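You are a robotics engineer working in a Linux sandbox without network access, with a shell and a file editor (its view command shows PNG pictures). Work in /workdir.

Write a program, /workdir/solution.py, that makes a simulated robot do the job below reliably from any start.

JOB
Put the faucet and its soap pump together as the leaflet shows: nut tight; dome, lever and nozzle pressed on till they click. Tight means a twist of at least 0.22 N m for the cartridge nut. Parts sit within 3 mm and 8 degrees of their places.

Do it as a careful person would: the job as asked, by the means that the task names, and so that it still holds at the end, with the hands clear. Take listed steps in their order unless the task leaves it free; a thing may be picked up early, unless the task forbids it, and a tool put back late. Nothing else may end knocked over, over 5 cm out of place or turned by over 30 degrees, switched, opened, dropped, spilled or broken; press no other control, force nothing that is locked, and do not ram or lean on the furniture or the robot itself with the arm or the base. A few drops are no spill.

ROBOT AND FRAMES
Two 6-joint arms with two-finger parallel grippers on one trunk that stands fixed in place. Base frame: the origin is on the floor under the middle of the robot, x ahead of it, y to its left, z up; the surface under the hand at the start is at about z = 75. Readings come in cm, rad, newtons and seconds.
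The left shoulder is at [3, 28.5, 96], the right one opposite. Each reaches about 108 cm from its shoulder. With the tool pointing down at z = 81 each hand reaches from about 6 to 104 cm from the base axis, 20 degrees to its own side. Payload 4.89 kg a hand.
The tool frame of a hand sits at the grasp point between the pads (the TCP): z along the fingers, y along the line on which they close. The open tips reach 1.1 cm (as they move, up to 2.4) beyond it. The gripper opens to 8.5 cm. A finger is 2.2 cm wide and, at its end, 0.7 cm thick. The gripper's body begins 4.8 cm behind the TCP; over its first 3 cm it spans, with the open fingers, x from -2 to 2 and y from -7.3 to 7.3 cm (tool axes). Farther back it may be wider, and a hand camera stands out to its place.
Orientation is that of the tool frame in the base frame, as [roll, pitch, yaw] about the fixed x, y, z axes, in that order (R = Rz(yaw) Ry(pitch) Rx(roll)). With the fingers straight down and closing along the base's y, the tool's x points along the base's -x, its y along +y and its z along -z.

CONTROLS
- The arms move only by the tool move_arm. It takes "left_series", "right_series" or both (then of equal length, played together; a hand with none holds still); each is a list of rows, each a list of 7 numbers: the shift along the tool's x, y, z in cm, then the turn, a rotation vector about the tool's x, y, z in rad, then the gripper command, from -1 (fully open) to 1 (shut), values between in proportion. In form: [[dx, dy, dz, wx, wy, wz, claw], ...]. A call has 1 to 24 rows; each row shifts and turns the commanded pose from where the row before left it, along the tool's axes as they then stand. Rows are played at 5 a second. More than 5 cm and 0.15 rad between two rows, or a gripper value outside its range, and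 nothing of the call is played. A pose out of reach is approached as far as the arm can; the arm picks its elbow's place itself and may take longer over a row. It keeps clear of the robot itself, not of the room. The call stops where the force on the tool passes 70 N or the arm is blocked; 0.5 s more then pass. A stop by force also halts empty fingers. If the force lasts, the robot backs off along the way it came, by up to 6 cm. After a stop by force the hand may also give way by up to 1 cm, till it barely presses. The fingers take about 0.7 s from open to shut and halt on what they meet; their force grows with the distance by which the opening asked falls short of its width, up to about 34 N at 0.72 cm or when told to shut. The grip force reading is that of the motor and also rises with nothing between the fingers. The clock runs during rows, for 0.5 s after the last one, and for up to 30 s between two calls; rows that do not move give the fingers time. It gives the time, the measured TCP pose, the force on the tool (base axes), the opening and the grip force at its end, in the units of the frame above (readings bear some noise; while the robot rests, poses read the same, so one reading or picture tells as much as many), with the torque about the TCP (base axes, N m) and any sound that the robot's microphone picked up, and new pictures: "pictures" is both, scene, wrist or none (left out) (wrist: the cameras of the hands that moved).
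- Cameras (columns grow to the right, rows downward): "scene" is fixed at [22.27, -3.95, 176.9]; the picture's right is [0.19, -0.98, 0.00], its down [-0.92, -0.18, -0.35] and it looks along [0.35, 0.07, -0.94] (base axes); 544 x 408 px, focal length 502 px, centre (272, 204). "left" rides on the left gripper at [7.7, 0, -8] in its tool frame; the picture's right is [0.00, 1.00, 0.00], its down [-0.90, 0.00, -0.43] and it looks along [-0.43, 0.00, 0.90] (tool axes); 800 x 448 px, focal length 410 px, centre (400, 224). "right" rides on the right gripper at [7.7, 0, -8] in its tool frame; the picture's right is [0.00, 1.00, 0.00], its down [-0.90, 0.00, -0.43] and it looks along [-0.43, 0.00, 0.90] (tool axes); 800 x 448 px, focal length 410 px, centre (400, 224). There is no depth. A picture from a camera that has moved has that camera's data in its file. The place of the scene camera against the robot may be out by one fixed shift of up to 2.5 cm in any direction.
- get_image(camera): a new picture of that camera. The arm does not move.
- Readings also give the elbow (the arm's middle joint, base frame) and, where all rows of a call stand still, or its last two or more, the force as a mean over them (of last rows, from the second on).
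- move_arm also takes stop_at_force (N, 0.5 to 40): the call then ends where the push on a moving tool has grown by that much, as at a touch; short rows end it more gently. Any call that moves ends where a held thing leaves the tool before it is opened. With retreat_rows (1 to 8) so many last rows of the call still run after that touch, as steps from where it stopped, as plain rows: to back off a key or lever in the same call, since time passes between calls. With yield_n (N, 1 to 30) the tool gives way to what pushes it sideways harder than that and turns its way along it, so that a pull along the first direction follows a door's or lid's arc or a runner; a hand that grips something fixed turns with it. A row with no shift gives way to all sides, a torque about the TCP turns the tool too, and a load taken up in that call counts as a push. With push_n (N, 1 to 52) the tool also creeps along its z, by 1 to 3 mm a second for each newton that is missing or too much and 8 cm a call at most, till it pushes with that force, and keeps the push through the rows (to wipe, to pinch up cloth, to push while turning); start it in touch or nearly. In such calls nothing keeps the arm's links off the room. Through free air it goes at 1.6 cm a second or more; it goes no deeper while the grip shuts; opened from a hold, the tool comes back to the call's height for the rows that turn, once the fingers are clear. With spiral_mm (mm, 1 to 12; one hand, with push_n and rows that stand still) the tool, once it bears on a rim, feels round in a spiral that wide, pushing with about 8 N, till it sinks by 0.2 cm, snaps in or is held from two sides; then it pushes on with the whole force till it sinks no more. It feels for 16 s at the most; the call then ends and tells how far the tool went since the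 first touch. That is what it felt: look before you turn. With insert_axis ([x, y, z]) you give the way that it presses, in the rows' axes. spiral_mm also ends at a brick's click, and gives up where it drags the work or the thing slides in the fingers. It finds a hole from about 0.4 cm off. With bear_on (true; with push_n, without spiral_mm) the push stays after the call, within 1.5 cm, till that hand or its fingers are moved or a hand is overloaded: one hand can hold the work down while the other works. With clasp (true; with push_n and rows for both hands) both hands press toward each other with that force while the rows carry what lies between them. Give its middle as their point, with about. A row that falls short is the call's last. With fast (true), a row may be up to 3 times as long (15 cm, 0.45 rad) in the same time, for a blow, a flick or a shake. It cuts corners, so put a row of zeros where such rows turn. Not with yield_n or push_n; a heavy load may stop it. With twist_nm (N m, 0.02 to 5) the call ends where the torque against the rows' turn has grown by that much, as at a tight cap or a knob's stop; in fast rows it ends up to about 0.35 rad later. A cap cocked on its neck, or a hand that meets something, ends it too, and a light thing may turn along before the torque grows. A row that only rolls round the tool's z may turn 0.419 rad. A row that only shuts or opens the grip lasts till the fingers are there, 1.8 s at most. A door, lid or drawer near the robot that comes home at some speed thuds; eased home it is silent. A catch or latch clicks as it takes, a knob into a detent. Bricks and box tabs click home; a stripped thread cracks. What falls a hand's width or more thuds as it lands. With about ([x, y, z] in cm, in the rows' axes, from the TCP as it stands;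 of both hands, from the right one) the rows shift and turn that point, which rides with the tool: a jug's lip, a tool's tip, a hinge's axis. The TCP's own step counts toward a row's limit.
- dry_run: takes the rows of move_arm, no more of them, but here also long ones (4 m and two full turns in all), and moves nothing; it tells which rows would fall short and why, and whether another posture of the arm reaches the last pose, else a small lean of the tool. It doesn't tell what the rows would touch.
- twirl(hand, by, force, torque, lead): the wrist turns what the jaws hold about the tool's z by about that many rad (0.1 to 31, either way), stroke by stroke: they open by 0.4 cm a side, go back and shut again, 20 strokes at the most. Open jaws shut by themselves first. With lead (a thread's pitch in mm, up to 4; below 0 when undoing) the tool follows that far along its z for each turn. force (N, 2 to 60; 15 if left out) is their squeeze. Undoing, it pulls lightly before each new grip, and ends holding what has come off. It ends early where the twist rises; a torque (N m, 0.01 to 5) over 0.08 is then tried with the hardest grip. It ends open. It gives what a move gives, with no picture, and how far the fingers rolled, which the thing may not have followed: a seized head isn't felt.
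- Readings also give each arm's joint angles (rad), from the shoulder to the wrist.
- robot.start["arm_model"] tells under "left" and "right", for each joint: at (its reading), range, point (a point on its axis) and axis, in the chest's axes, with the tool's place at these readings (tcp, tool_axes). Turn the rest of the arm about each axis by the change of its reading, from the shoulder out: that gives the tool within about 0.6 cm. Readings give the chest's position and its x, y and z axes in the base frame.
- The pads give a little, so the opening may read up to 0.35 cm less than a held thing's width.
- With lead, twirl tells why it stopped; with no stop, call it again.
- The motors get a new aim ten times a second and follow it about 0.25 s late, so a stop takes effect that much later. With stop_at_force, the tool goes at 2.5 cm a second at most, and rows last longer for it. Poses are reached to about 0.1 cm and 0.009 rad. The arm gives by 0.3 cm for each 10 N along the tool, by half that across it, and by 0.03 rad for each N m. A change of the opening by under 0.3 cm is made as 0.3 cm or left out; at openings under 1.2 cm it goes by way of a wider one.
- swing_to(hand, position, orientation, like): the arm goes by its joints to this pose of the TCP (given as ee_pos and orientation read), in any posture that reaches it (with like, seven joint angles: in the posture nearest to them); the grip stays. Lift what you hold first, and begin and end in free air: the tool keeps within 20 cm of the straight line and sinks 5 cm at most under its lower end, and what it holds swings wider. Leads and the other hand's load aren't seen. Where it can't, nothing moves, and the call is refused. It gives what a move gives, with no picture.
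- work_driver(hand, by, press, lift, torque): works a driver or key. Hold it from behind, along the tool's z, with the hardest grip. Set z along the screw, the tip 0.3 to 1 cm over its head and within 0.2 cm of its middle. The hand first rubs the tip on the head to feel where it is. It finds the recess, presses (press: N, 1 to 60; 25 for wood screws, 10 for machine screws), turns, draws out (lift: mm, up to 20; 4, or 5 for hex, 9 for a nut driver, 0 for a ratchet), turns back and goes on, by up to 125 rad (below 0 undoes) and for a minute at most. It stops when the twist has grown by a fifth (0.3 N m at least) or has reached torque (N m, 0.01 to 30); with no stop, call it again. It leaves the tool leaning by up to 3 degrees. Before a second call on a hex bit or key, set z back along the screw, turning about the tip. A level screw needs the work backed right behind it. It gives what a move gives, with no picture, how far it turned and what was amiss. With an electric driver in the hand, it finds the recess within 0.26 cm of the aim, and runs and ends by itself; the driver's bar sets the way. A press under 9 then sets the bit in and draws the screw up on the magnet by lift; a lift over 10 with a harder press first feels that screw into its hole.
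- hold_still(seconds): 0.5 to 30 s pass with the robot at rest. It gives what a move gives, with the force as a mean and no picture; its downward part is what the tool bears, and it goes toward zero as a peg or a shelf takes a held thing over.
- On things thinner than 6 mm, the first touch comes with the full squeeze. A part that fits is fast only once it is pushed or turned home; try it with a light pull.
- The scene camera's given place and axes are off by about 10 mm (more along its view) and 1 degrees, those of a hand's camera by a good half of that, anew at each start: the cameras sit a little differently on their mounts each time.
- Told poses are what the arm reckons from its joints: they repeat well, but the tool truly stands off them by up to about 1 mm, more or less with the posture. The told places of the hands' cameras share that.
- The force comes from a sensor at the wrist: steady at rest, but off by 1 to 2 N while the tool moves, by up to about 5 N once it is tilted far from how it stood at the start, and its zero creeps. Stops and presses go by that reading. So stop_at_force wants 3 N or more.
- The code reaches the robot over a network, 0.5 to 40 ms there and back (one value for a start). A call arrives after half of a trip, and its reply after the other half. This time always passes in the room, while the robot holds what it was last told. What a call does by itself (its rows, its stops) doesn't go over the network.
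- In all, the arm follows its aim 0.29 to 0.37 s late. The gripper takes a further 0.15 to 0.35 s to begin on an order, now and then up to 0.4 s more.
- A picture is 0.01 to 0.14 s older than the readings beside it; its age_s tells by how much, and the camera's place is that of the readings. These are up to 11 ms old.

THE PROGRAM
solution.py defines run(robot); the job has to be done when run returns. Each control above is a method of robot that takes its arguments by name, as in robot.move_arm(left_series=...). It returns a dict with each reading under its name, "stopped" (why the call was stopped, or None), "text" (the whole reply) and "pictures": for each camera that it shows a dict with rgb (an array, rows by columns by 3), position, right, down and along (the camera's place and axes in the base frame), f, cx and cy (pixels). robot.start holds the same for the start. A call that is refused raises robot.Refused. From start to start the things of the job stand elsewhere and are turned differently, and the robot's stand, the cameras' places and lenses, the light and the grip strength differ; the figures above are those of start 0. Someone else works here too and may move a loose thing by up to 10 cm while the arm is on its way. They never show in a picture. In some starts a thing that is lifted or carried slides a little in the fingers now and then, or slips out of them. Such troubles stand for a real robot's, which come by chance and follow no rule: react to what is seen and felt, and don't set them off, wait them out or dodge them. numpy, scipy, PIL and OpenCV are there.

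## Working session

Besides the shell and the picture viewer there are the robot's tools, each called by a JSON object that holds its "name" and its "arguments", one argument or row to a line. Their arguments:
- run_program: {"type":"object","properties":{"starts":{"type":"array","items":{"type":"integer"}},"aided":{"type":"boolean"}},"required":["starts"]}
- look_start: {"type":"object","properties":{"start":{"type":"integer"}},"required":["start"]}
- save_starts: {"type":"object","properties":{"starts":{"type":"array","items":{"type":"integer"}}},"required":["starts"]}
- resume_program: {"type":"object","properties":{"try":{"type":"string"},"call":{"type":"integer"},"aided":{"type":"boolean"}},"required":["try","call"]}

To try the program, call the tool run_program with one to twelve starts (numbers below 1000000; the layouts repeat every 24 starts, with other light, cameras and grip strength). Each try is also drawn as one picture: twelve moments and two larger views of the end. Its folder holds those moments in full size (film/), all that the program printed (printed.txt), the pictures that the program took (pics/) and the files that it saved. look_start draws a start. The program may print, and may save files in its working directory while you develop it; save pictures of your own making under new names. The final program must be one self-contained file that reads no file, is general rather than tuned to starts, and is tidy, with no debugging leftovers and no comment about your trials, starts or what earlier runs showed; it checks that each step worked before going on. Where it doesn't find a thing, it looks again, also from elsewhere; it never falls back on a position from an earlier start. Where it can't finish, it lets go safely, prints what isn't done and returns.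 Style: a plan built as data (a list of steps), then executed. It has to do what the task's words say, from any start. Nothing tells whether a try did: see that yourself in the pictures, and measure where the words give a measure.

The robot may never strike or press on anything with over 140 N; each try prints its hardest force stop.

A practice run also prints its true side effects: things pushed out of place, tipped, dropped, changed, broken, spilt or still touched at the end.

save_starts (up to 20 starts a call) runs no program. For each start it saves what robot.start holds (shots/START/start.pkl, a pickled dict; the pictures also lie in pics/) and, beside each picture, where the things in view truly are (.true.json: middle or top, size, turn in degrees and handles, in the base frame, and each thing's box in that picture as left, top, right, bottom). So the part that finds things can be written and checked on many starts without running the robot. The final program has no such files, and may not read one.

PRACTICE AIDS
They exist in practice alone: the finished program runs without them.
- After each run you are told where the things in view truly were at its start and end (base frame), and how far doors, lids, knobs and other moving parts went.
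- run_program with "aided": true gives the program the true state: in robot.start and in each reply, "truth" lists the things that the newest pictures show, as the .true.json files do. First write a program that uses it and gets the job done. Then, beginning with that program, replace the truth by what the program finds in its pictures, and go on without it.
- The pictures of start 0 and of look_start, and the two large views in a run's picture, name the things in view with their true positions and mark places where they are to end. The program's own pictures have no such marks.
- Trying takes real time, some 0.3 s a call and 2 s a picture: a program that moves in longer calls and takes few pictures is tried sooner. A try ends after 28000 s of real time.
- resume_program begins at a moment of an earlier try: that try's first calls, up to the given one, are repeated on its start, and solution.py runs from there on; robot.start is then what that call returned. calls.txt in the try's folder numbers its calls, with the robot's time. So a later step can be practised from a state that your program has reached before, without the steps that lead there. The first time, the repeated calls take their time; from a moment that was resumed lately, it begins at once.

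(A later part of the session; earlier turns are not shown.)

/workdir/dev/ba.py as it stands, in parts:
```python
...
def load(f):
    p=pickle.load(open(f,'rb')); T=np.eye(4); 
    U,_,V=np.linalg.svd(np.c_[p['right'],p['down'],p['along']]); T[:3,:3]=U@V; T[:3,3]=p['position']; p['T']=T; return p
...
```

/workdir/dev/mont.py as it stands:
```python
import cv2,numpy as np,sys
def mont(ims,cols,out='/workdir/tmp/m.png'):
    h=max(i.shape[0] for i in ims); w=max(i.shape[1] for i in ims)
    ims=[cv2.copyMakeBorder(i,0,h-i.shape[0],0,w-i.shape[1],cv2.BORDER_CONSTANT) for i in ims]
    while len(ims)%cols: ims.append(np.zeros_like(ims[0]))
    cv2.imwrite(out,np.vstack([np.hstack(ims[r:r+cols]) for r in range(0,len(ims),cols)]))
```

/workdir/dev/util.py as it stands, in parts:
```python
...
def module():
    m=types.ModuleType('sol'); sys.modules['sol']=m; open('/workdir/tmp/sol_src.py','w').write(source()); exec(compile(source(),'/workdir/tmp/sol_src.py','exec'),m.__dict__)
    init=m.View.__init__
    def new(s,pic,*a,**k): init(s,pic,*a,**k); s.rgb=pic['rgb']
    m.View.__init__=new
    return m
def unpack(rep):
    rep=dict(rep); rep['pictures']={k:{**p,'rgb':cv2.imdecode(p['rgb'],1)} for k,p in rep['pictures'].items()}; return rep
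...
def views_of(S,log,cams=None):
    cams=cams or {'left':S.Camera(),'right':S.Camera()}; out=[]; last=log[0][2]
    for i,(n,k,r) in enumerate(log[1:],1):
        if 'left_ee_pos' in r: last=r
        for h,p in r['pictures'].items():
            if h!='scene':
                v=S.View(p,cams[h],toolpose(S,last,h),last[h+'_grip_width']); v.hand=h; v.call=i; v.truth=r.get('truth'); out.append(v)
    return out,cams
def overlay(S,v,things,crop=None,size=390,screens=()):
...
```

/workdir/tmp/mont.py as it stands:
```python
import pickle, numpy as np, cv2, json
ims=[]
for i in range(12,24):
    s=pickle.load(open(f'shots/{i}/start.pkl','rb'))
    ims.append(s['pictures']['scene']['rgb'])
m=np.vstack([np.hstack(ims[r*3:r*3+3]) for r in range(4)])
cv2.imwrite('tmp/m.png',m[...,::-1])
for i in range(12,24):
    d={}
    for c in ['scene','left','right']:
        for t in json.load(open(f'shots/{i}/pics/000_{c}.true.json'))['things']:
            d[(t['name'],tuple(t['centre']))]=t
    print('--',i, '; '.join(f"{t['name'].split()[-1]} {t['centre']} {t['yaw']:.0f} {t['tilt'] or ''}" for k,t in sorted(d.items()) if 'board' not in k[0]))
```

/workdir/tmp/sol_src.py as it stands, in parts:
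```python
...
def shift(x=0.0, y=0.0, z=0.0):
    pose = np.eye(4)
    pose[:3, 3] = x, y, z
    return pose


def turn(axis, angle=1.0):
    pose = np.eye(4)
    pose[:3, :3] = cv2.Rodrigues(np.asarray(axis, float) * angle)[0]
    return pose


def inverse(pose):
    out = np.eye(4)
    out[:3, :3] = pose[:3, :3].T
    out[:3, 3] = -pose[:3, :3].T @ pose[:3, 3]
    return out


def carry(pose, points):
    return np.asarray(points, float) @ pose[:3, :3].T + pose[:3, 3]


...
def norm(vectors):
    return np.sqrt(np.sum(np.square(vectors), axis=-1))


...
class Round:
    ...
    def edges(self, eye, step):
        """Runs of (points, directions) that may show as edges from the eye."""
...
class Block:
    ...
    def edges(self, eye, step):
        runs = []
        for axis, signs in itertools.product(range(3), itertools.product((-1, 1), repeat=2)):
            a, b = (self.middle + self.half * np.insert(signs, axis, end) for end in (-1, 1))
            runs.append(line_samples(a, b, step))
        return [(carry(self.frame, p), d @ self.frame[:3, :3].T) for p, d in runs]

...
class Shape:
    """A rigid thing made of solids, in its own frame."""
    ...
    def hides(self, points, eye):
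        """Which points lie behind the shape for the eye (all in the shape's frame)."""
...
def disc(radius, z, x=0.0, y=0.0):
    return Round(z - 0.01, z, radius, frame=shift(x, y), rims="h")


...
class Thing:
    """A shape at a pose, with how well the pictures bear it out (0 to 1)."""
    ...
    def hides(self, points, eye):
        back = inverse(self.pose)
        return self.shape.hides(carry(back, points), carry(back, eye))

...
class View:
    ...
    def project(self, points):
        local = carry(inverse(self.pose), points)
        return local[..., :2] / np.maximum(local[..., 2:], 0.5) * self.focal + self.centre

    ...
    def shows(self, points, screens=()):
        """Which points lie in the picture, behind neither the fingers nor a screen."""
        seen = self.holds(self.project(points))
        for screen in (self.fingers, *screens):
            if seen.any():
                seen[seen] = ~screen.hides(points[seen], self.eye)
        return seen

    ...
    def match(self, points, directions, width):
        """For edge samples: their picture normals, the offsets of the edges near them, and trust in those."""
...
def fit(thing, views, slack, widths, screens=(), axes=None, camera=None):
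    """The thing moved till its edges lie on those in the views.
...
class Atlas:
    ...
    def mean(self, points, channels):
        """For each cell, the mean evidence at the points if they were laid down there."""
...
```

```bash
cd /workdir; cat >> dev/util.py <<'E'
def truth_things(S,truth):
    """Things from a truth list (spout pose approximate)."""
    out={}
    shapes={'bearing ring':'RING','swivel spout':'SPOUT','faucet cartridge':'CARTRIDGE','soap pump':'PUMP','cartridge nut':'NUT','dome cover':'DOME','faucet lever':'LEVER','pump nozzle':'NOZZLE','spout rest':'SPOUT_REST','pump block':'PUMP_BLOCK'}
    mids={'SPOUT':(7.35,0,4.2),'LEVER':(3.05,0,1.95),'NOZZLE':(2.25,0,1.2),'CARTRIDGE':(0.17,0,3.24)}
    for t in truth:
        if t['name'] in shapes:
            n=shapes[t['name']]; sh=getattr(S,n); m=mids.get(n,(0,0,t['size'][2]/2))
            P=S.shift(*t['centre'])@S.turn(S.Z,np.radians(t['yaw']-90))@S.turn(S.Y,np.radians(t.get('tilt',0)))@S.shift(*-np.array(m,float))
            out[n+('2' if n in out else '')]=S.Thing(sh,P); out[list(out)[-1]].tilt=t.get('tilt',0)
    return out
def load009(S,st):
    log=[(n,k,unpack(r)) for n,k,r in pickle.load(open(f'/workdir/runs/009_start{st}/log.pkl','rb'))]
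    cal=pickle.load(open('/workdir/tmp/cal009.pkl','rb'))[st]
    vs,cams=views_of(S,log)
    for h in cams: cams[h].correction=cal['cam'][h]
    truth=log[0][2]['truth']
    for v in vs:
        if v.truth and len(v.truth)>len(truth): truth=v.truth
    return vs,S.Thing(S.DECK,cal['deck']['right']),truth
E
cat > dev/t3.py <<'E'
from util import *
S=module()
ims=[]
for st in (0,1,15):
    vs,deck,truth=load009(S,st); T=truth_things(S,truth)
    for n,w in (('SPOUT_REST',13),('PUMP_BLOCK',4.5)):
        t=T[n]
        ok=sorted([v for v in vs if v.shows(t.skin,[deck]).mean()>.9],key=lambda v:S.norm(v.eye-t.middle))
        for v in ok[:2]: ims.append(overlay(S,v,[t],crop=w,size=480))
mont(ims,4)
E
python dev/t3.py
```

```text
Traceback (most recent call last):
  File "/workdir/dev/t3.py", line 7, in <module>
    t=T[n]
      ~^^^
KeyError: 'SPOUT_REST'
```

View /workdir/tmp/m.png

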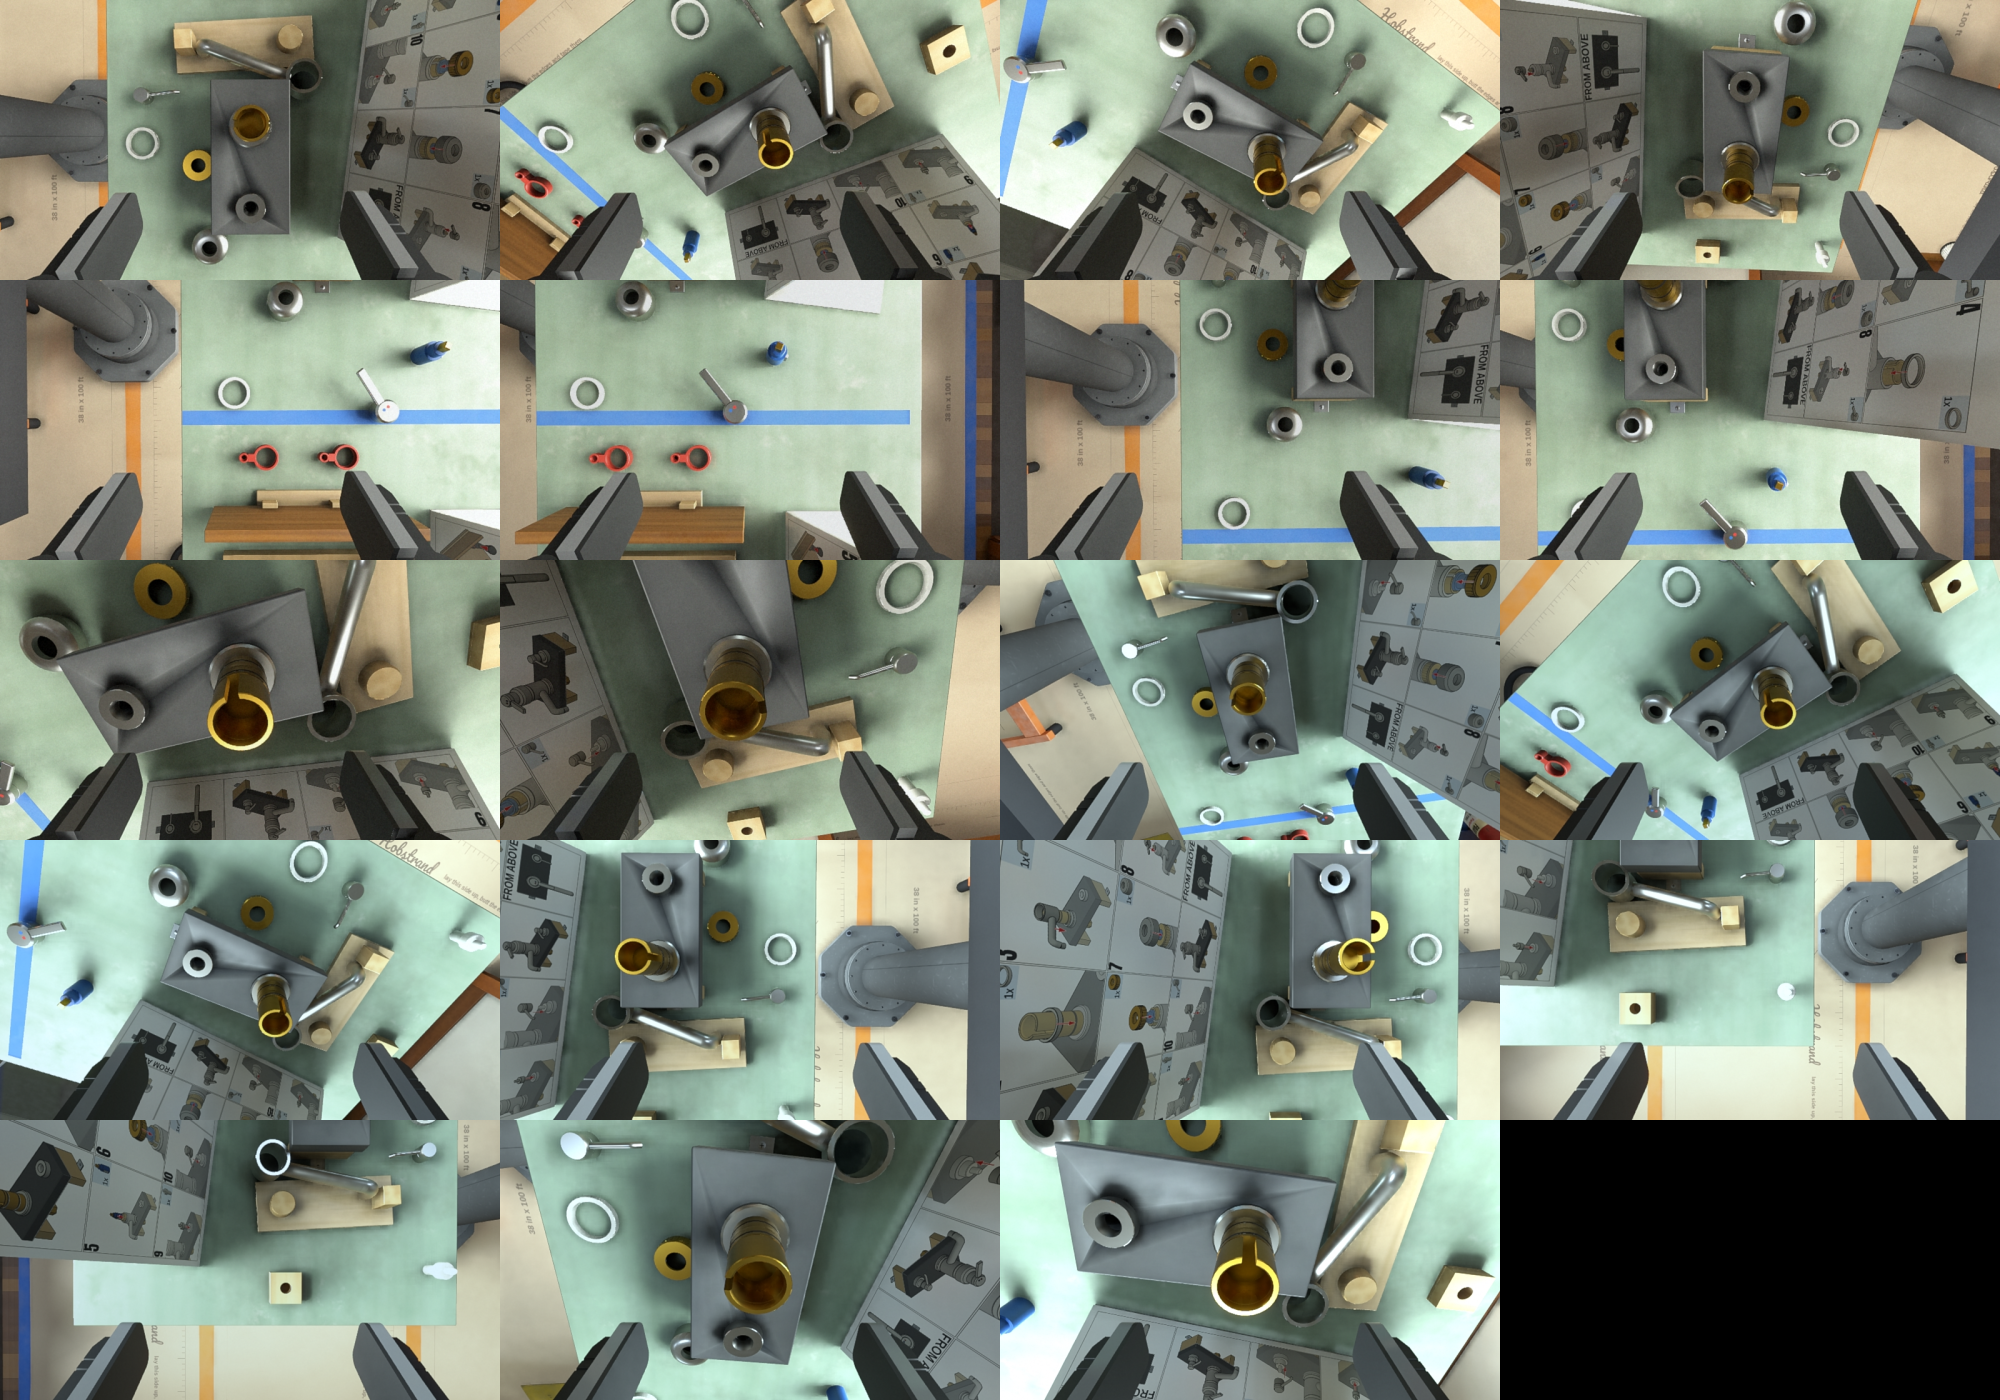

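```bash
cd /workdir; python - <<'E'
import re
s=open('dev/util.py').read()
s=s.replace("""    truth=log[0][2]['truth']
    for v in vs:
        if v.truth and len(v.truth)>len(truth): truth=v.truth
""","""    truth=[]
    for l in [log[0][2]['truth']]+[v.truth or [] for v in vs]:
        for t in l:
            if not any(u['name']==t['name'] and np.linalg.norm(np.subtract(u['centre'],t['centre']))<1 for u in truth): truth.append(t)
""")
open('dev/util.py','w').write(s)
E
python dev/t3.py && echo ok
```

```text
ok
```

View /workdir/tmp/m.png

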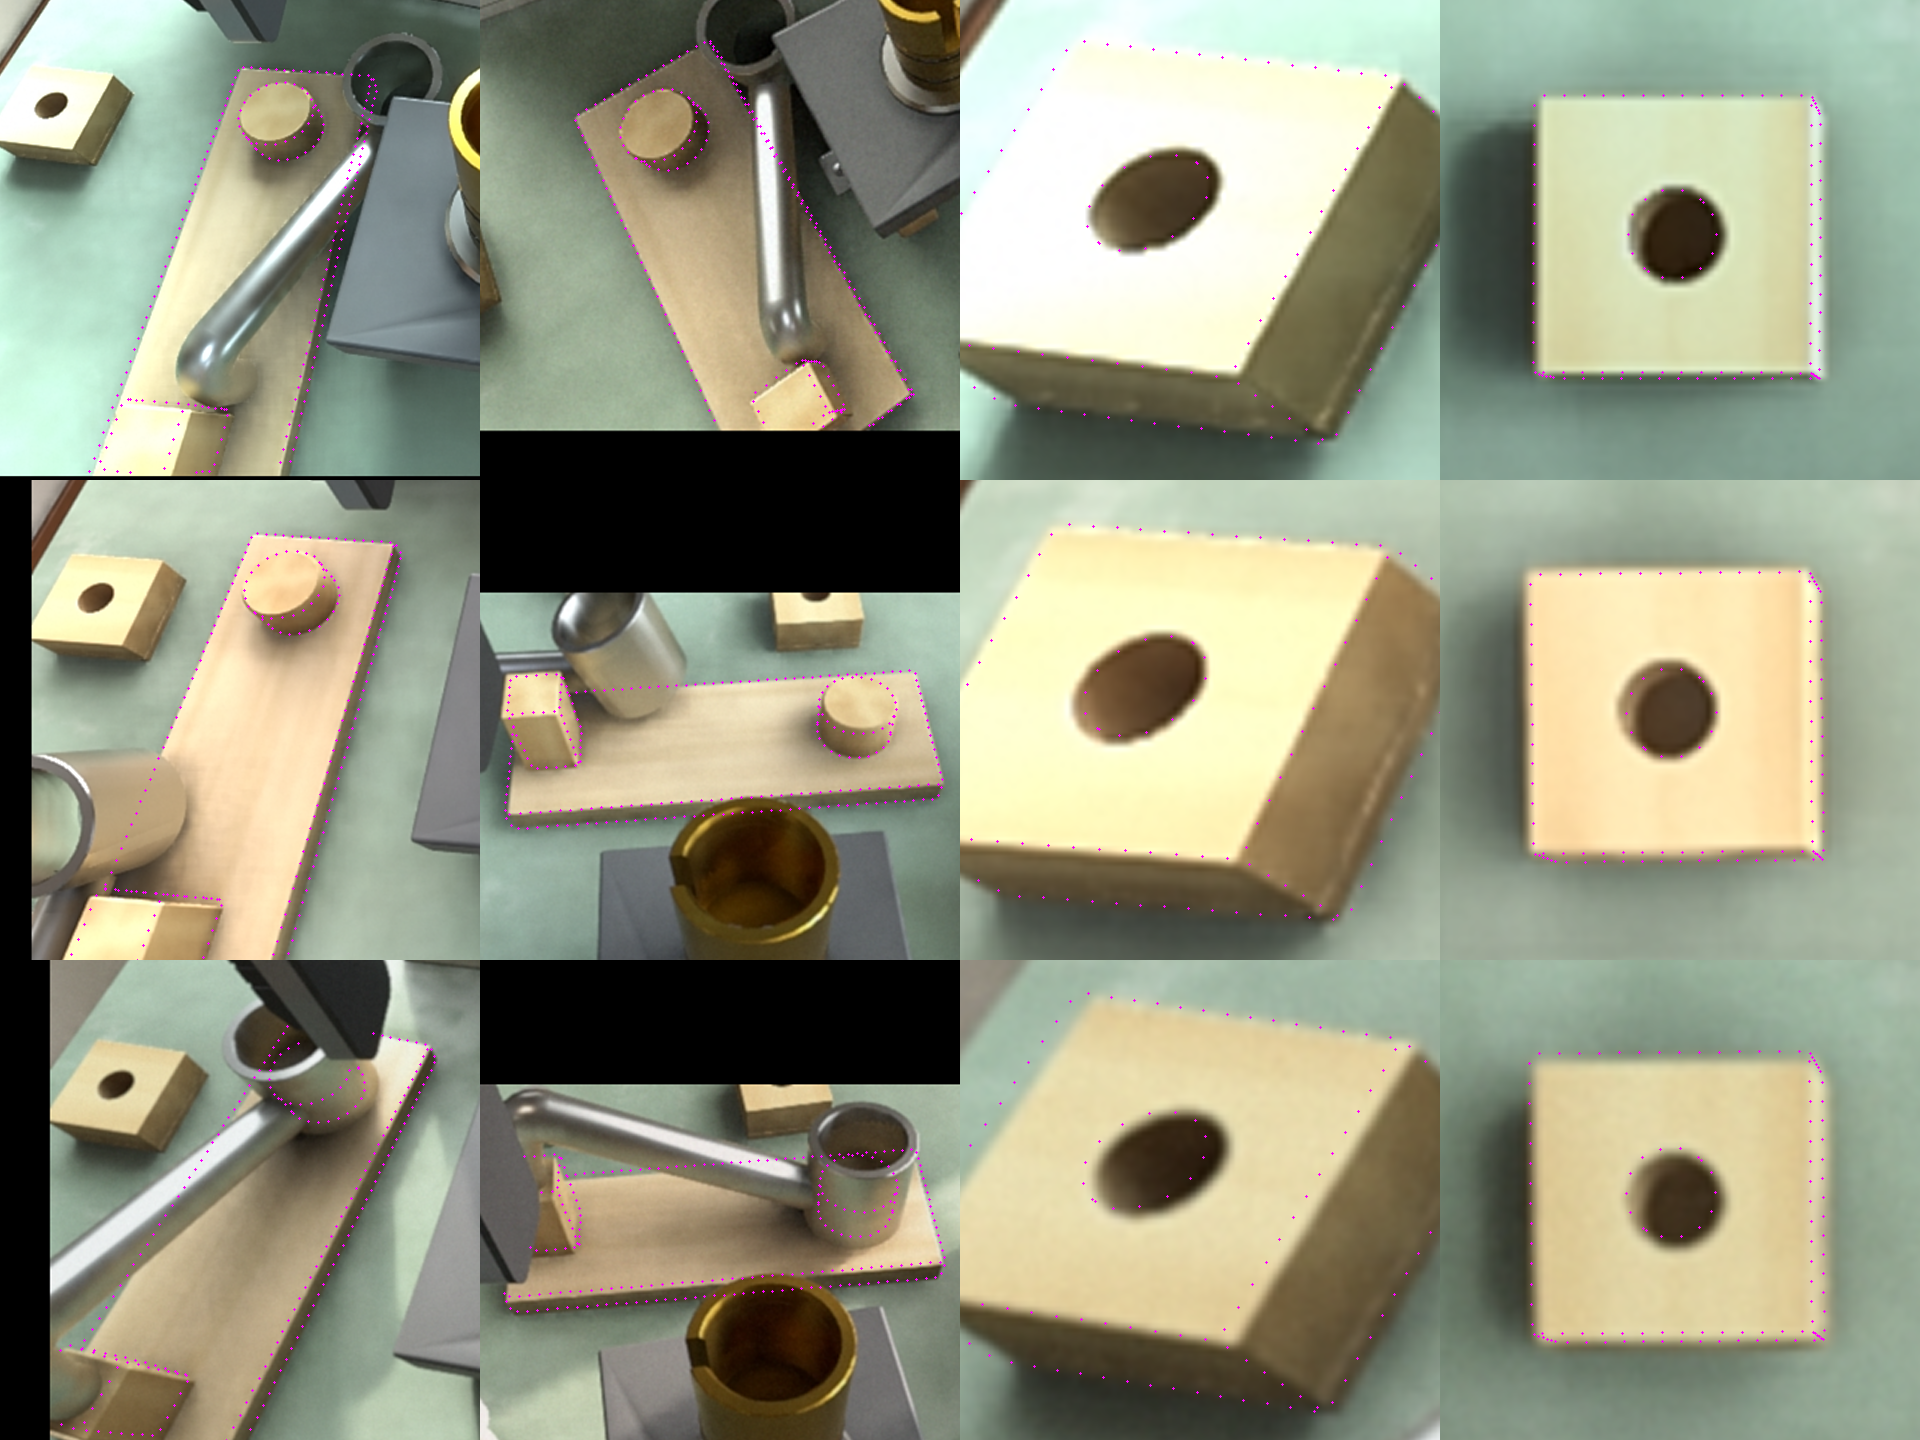

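```bash
cd /workdir; cat >> dev/util.py <<'E'
def fitdims(S,make,par,cases,widths=(5,3,2,1.5,1,1),fixed=(),prior=.5):
    """make(**par)->solids ; cases: list of (pose, views, screens)"""
    par=dict(par); keys=[k for k in par if k not in fixed]
    def pts(par,eye):
        sol=make(**par); runs=[r for so in sol for r in so.edges(eye,.3)]
        return sol,np.vstack([r[0] for r in runs]),np.vstack([r[1] for r in runs])
    for w in widths:
        A=[];B=[]
        for pose,views,screens in cases:
            for v in views:
                eye=S.carry(S.inverse(pose),v.eye); sol,P,D=pts(par,eye)
                vis=~S.Shape(sol,step=3).hides(P,eye); vis[vis]=v.shows(S.carry(pose,P[vis]),screens)
                if vis.sum()<3: continue
                Pw=S.carry(pose,P[vis]); n,r,tr=v.match(Pw,D[vis]@pose[:3,:3].T,w); uv=v.project(Pw); J=[]
                for k in keys:
                    for e in (1e-4,-1e-4):
                        _,P2,_=pts({**par,k:par[k]+e},eye)
                        if len(P2)==len(P): break
                    J.append(((v.project(S.carry(pose,P2[vis]))-uv)*n).sum(1)/e)
                ww=np.sqrt(tr/(tr+.3)); A.append(np.array(J).T*ww[:,None]); B.append(r*ww)
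        A=np.vstack(A);B=np.concatenate(B)
        dx=np.linalg.solve(A.T@A+np.eye(len(keys))*(w/prior)**2*4,A.T@B)
        for k,d in zip(keys,dx): par[k]+=d
    print({k:round(float(v),2) for k,v in par.items()},'rms',B.std().round(2)); return par
E
cat > dev/t4.py <<'E'
from util import *
S=module(); B=S.Block; R=S.Round
cases=[];c2=[]
for st in (1,2,4,9,11):
    vs,deck,truth=load009(S,st); T=truth_things(S,truth); t=T['SPOUT_REST']
    ok=[v for v in vs if v.shows(t.skin,[deck]).mean()>.5]
    t=S.fit(t,ok,[.5,.5,.01,.001,.001,.03],(3,2,1),screens=[deck]); cases.append((t.pose,ok,[deck]))
    t=T['PUMP_BLOCK']; ok=[v for v in vs if v.shows(t.skin,[deck]).mean()>.5]
    t=S.fit(t,ok,[.5,.5,.01,.001,.001,.03],(3,2,1),screens=[deck]); c2.append((t.pose,ok,[deck]))
fitdims(S,lambda h,ph,pr,px,a,b,w,top:[B((-11,11),(-4,4),(0,h)),R(h,ph,pr,frame=S.shift(px)),B((a,b),(-w,w),(h,top))],dict(h=1.2,ph=3.1,pr=1.9,px=-7,a=7.5,b=10.3,w=1.4,top=4.9),cases)
fitdims(S,lambda r:[B((-2.5,2.5),(-2.5,2.5),(0,2)),S.disc(r,2.011)],dict(r=.85),c2)
ims=[]
for st in (0,2):
    vs,deck,truth=load009(S,st)
    f=S.Thing(S.DECK_FEET,deck.pose)
    for i in (1,2,3,10,11,12):
        ims.append(overlay(S,vs[i],[f],crop=17,size=480,screens=[deck]))
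mont(ims,4)
E
python dev/t4.py
```

```text
{'h': 1.15, 'ph': 3.16, 'pr': 1.87, 'px': -7.07, 'a': 7.59, 'b': 10.1, 'w': 1.38, 'top': 4.89} rms 0.49
{'r': 0.85} rms 0.48
```

View /workdir/tmp/m.png

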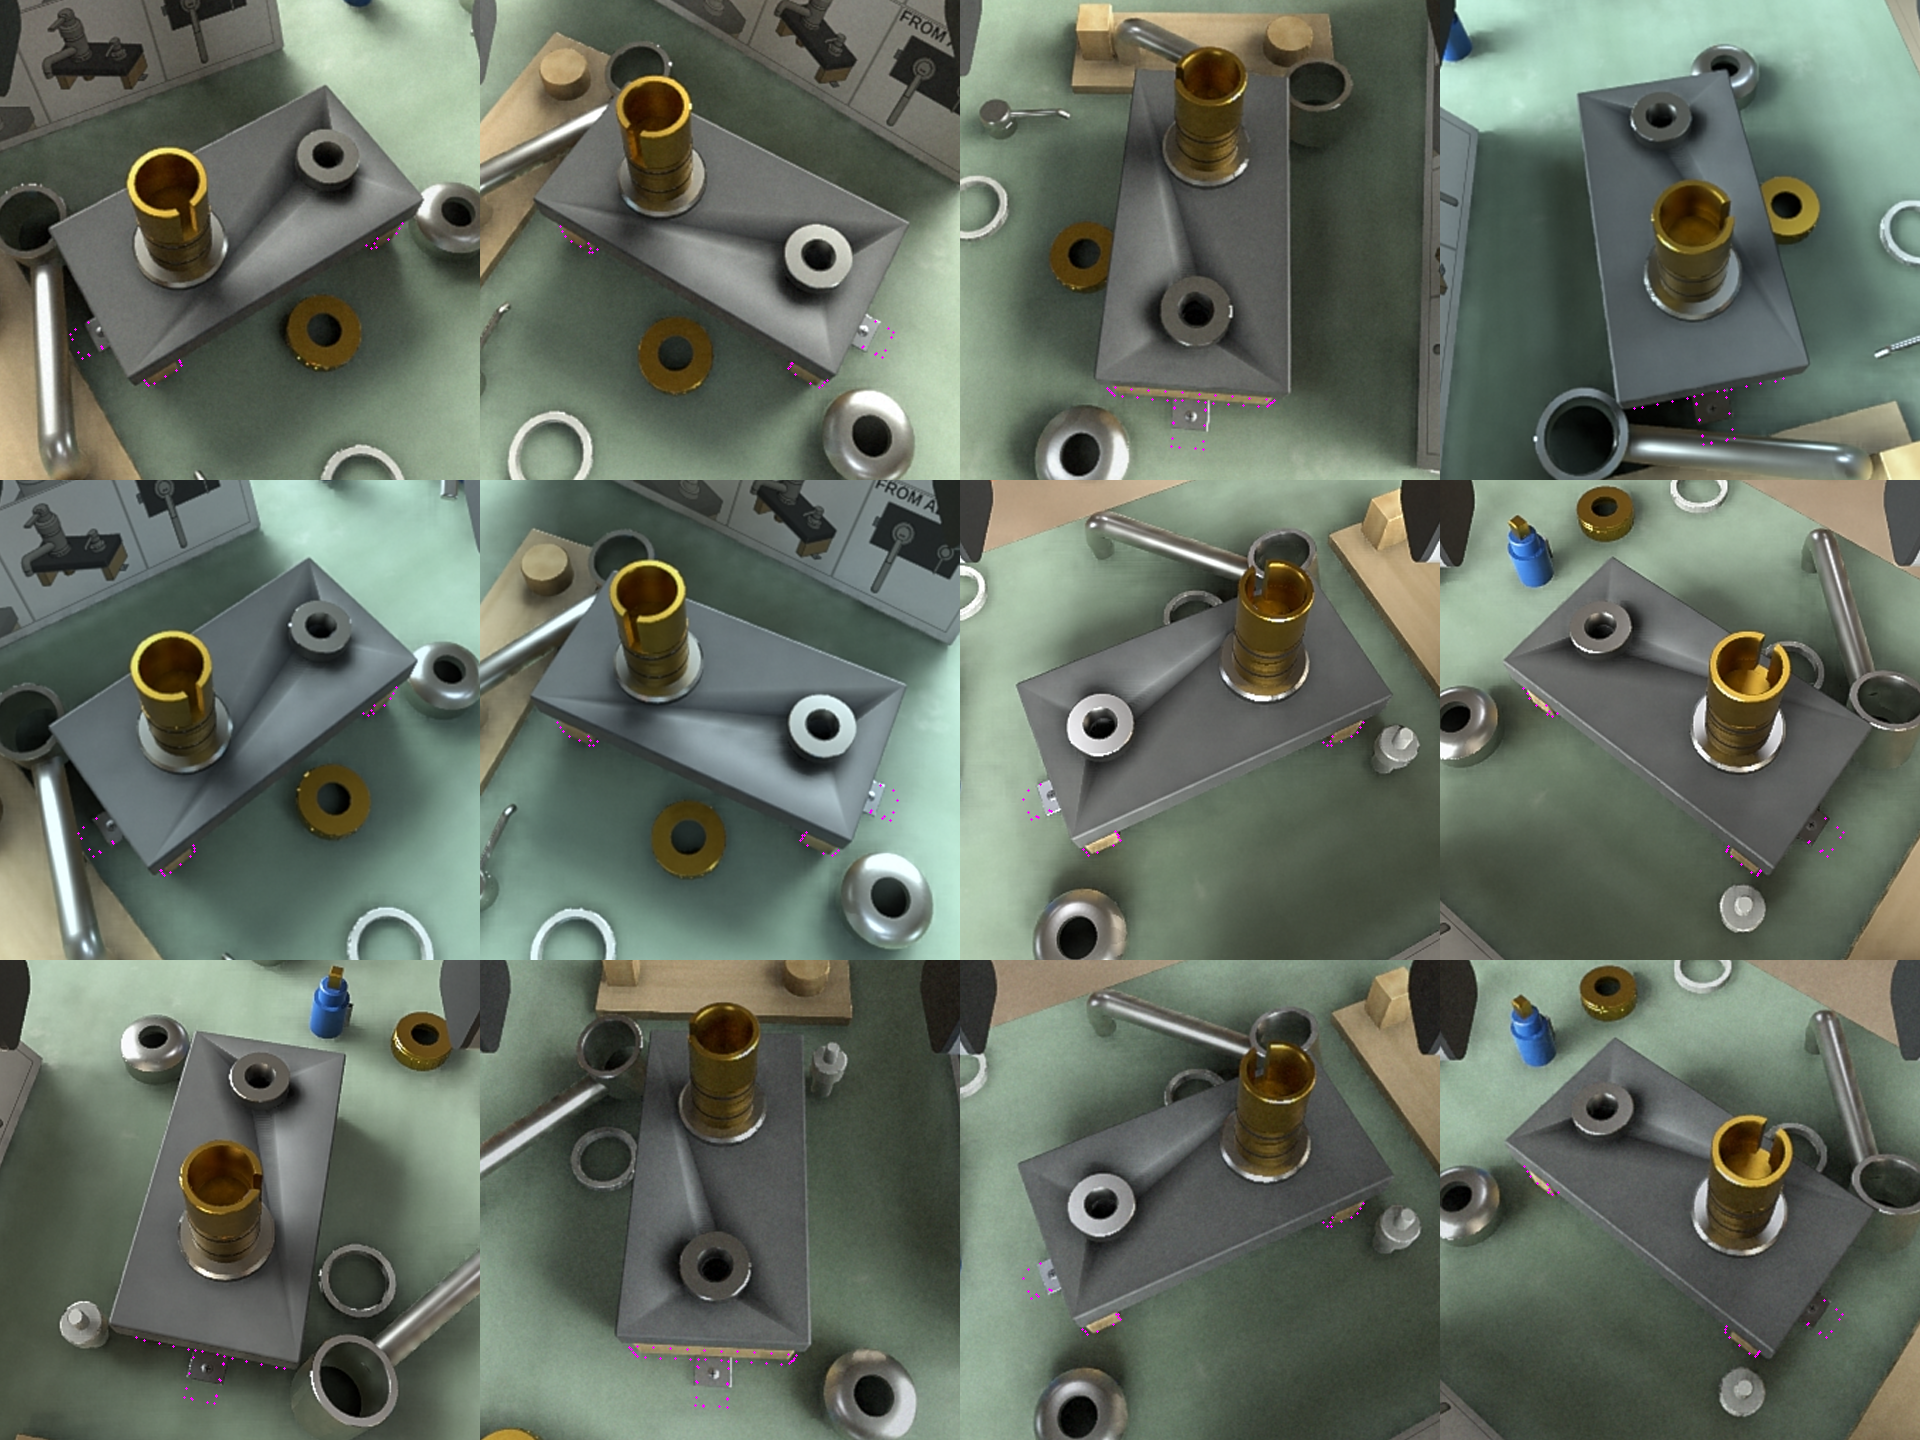

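```bash
cd /workdir; python - <<'E'
import sys; sys.path.insert(0,'dev')
from util import *
for st in range(24):
    T=[]
    for f in glob.glob(f'shots/{st}/**/*.true.json',recursive=True):
        d=json.load(open(f)); T+= d if isinstance(d,list) else d.get('things',[])
    seen=set()
    blk=[t for t in T if t['name']=='pump block']
    out=[]
    for t in T:
        k=(t['name'],tuple(t.get('centre',t.get('top',[]))))
        if k in seen: continue
        seen.add(k)
        if t['name'] not in ('bearing ring','swivel spout','faucet cartridge','soap pump','cartridge nut','dome cover','faucet lever','pump nozzle','spout rest','kick board clip'): out.append((t['name'],t.get('centre'),t.get('size') if t['name']!='pump block' else '',t.get('yaw')))
    print(st,out)
E
```

```text
0 [('pump block', [72.0, 25.5, 76.0], '', -90.0), ('oak kick board', [63.0, -54.9, 80.4], [29.0, 3.0, 9.2], -180.0)]
1 [('pump block', [62.0, 30.5, 76.0], '', -90.0), ('faucet leaflet', [82.9, 0.0, 88.3], [42.0, 19.3, 26.5], -90.0), ('oak kick board', [53.0, -49.9, 80.4], [29.0, 3.0, 9.2], -180.0)]
2 [('faucet leaflet', [45.2, 0.0, 88.3], [42.0, 19.3, 26.5], 91.0), ('pump block', [68.0, -20.5, 76.0], '', 90.0)]
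3 [('pump block', [72.0, 10.5, 76.0], '', -90.0), ('oak kick board', [63.0, -69.9, 80.4], [29.0, 3.0, 9.2], -180.0)]
4 [('pump block', [62.0, 25.5, 76.0], '', -90.0), ('faucet leaflet', [83.4, 0.9, 88.3], [42.0, 19.3, 26.5], -87.0)]
5 [('oak kick board', [58.0, -44.9, 80.4], [29.0, 3.0, 9.2], -180.0), ('board rest', [58.0, -44.2, 76.3], [15.0, 6.4, 2.6], 180.0), ('pump block', [67.0, 35.5, 76.0], '', -90.0), ('faucet leaflet', [89.2, 7.8, 88.3], [42.0, 19.3, 26.5], -88.0)]
6 [('oak kick board', [68.0, -49.9, 80.4], [29.0, 3.0, 9.2], -180.0), ('pump block', [77.0, 30.5, 76.0], '', -90.0)]
7 []
8 [('oak kick board', [63.0, -64.9, 80.4], [29.0, 3.0, 9.2], -180.0), ('pump block', [72.0, 15.5, 76.0], '', -90.0), ('board rest', [63.0, -64.2, 76.3], [15.0, 6.4, 2.6], 180.0)]
9 [('oak kick board', [77.0, 49.9, 80.4], [29.0, 3.0, 9.2], 0.0), ('faucet leaflet', [45.3, -1.6, 88.3], [42.0, 19.3, 26.5], 90.0), ('board rest', [77.0, 49.2, 76.3], [15.0, 6.4, 2.6], 0.0), ('pump block', [68.0, -30.5, 76.0], '', 90.0)]
10 [('pump block', [72.0, 20.5, 76.0], '', -90.0)]
11 [('pump block', [62.0, 30.5, 76.0], '', -90.0), ('faucet leaflet', [83.3, 1.7, 88.3], [42.0, 19.3, 26.5], -92.0)]
12 [('pump block', [62.0, 30.5, 76.0], '', -90.0)]
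13 [('pump block', [77.0, 30.5, 76.0], '', -90.0)]
14 [('pump block', [72.0, 35.5, 76.0], '', -90.0), ('oak kick board', [63.0, -44.9, 80.4], [29.0, 3.0, 9.2], -180.0)]
15 [('oak kick board', [63.0, -49.9, 80.4], [29.0, 3.0, 9.2], -180.0)]
16 [('oak kick board', [63.0, -59.9, 80.4], [29.0, 3.0, 9.2], -180.0), ('board rest', [63.0, -59.2, 76.3], [15.0, 6.4, 2.6], -180.0)]
17 [('oak kick board', [58.0, -54.9, 80.4], [29.0, 3.0, 9.2], -180.0), ('board rest', [58.0, -54.2, 76.3], [15.0, 6.4, 2.6], 180.0), ('pump block', [67.0, 25.5, 76.0], '', -90.0)]
18 [('oak kick board', [63.0, -54.9, 80.4], [29.0, 3.0, 9.2], -180.0), ('pump block', [72.0, 25.5, 76.0], '', -90.0), ('board rest', [63.0, -54.2, 76.3], [15.0, 6.4, 2.6], -180.0)]
19 [('pump block', [72.0, 30.5, 76.0], '', -90.0), ('faucet leaflet', [94.3, 3.7, 88.3], [42.0, 19.3, 26.5], -93.0)]
20 [('pump block', [72.0, 30.5, 76.0], '', -90.0)]
21 [('oak kick board', [63.0, -59.9, 80.4], [29.0, 3.0, 9.2], -180.0), ('board rest', [63.0, -59.2, 76.3], [15.0, 6.4, 2.6], 180.0), ('pump block', [72.0, 20.5, 76.0], '', -90.0)]
22 [('pump block', [62.0, 20.5, 76.0], '', -90.0), ('oak kick board', [53.0, -59.9, 80.4], [29.0, 3.0, 9.2], -180.0), ('board rest', [53.0, -59.2, 76.3], [15.0, 6.4, 2.6], 180.0)]
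23 [('pump block', [63.4, 20.4, 76.0], '', -87.0), ('oak kick board', [53.0, -59.9, 80.4], [29.0, 3.0, 9.2], -180.0), ('board rest', [53.0, -59.2, 76.3], [15.0, 6.4, 2.6], -180.0), ('faucet leaflet', [83.5, -9.7, 88.3], [42.0, 19.3, 26.5], -87.0)]
```

```bash
cd /workdir; cat > dev/t5.py <<'E'
from util import *
S=module(); B=S.Block; R=S.Round
ims=[]
for st,c,yaw in ((1,(82.9,0),-90),(2,(45.2,0),91)):
    vs,deck,truth=load009(S,st)
    P=S.shift(*c,75)@S.turn(S.Z,np.radians(yaw-90))
    t=S.Thing(S.Shape([B((-9.65,9.65),(-21,21),(0,26.5))],step=.5),P)
    t2=S.Thing(S.LEAFLET,P@S.shift(9.65))
    ok=sorted(vs,key=lambda v:-v.shows(t.skin).mean())
    for v in ok[:4]: ims.append(overlay(S,v,[t,t2]))
mont(ims,2)
E
python dev/t5.py
```

```text
(no output)
```

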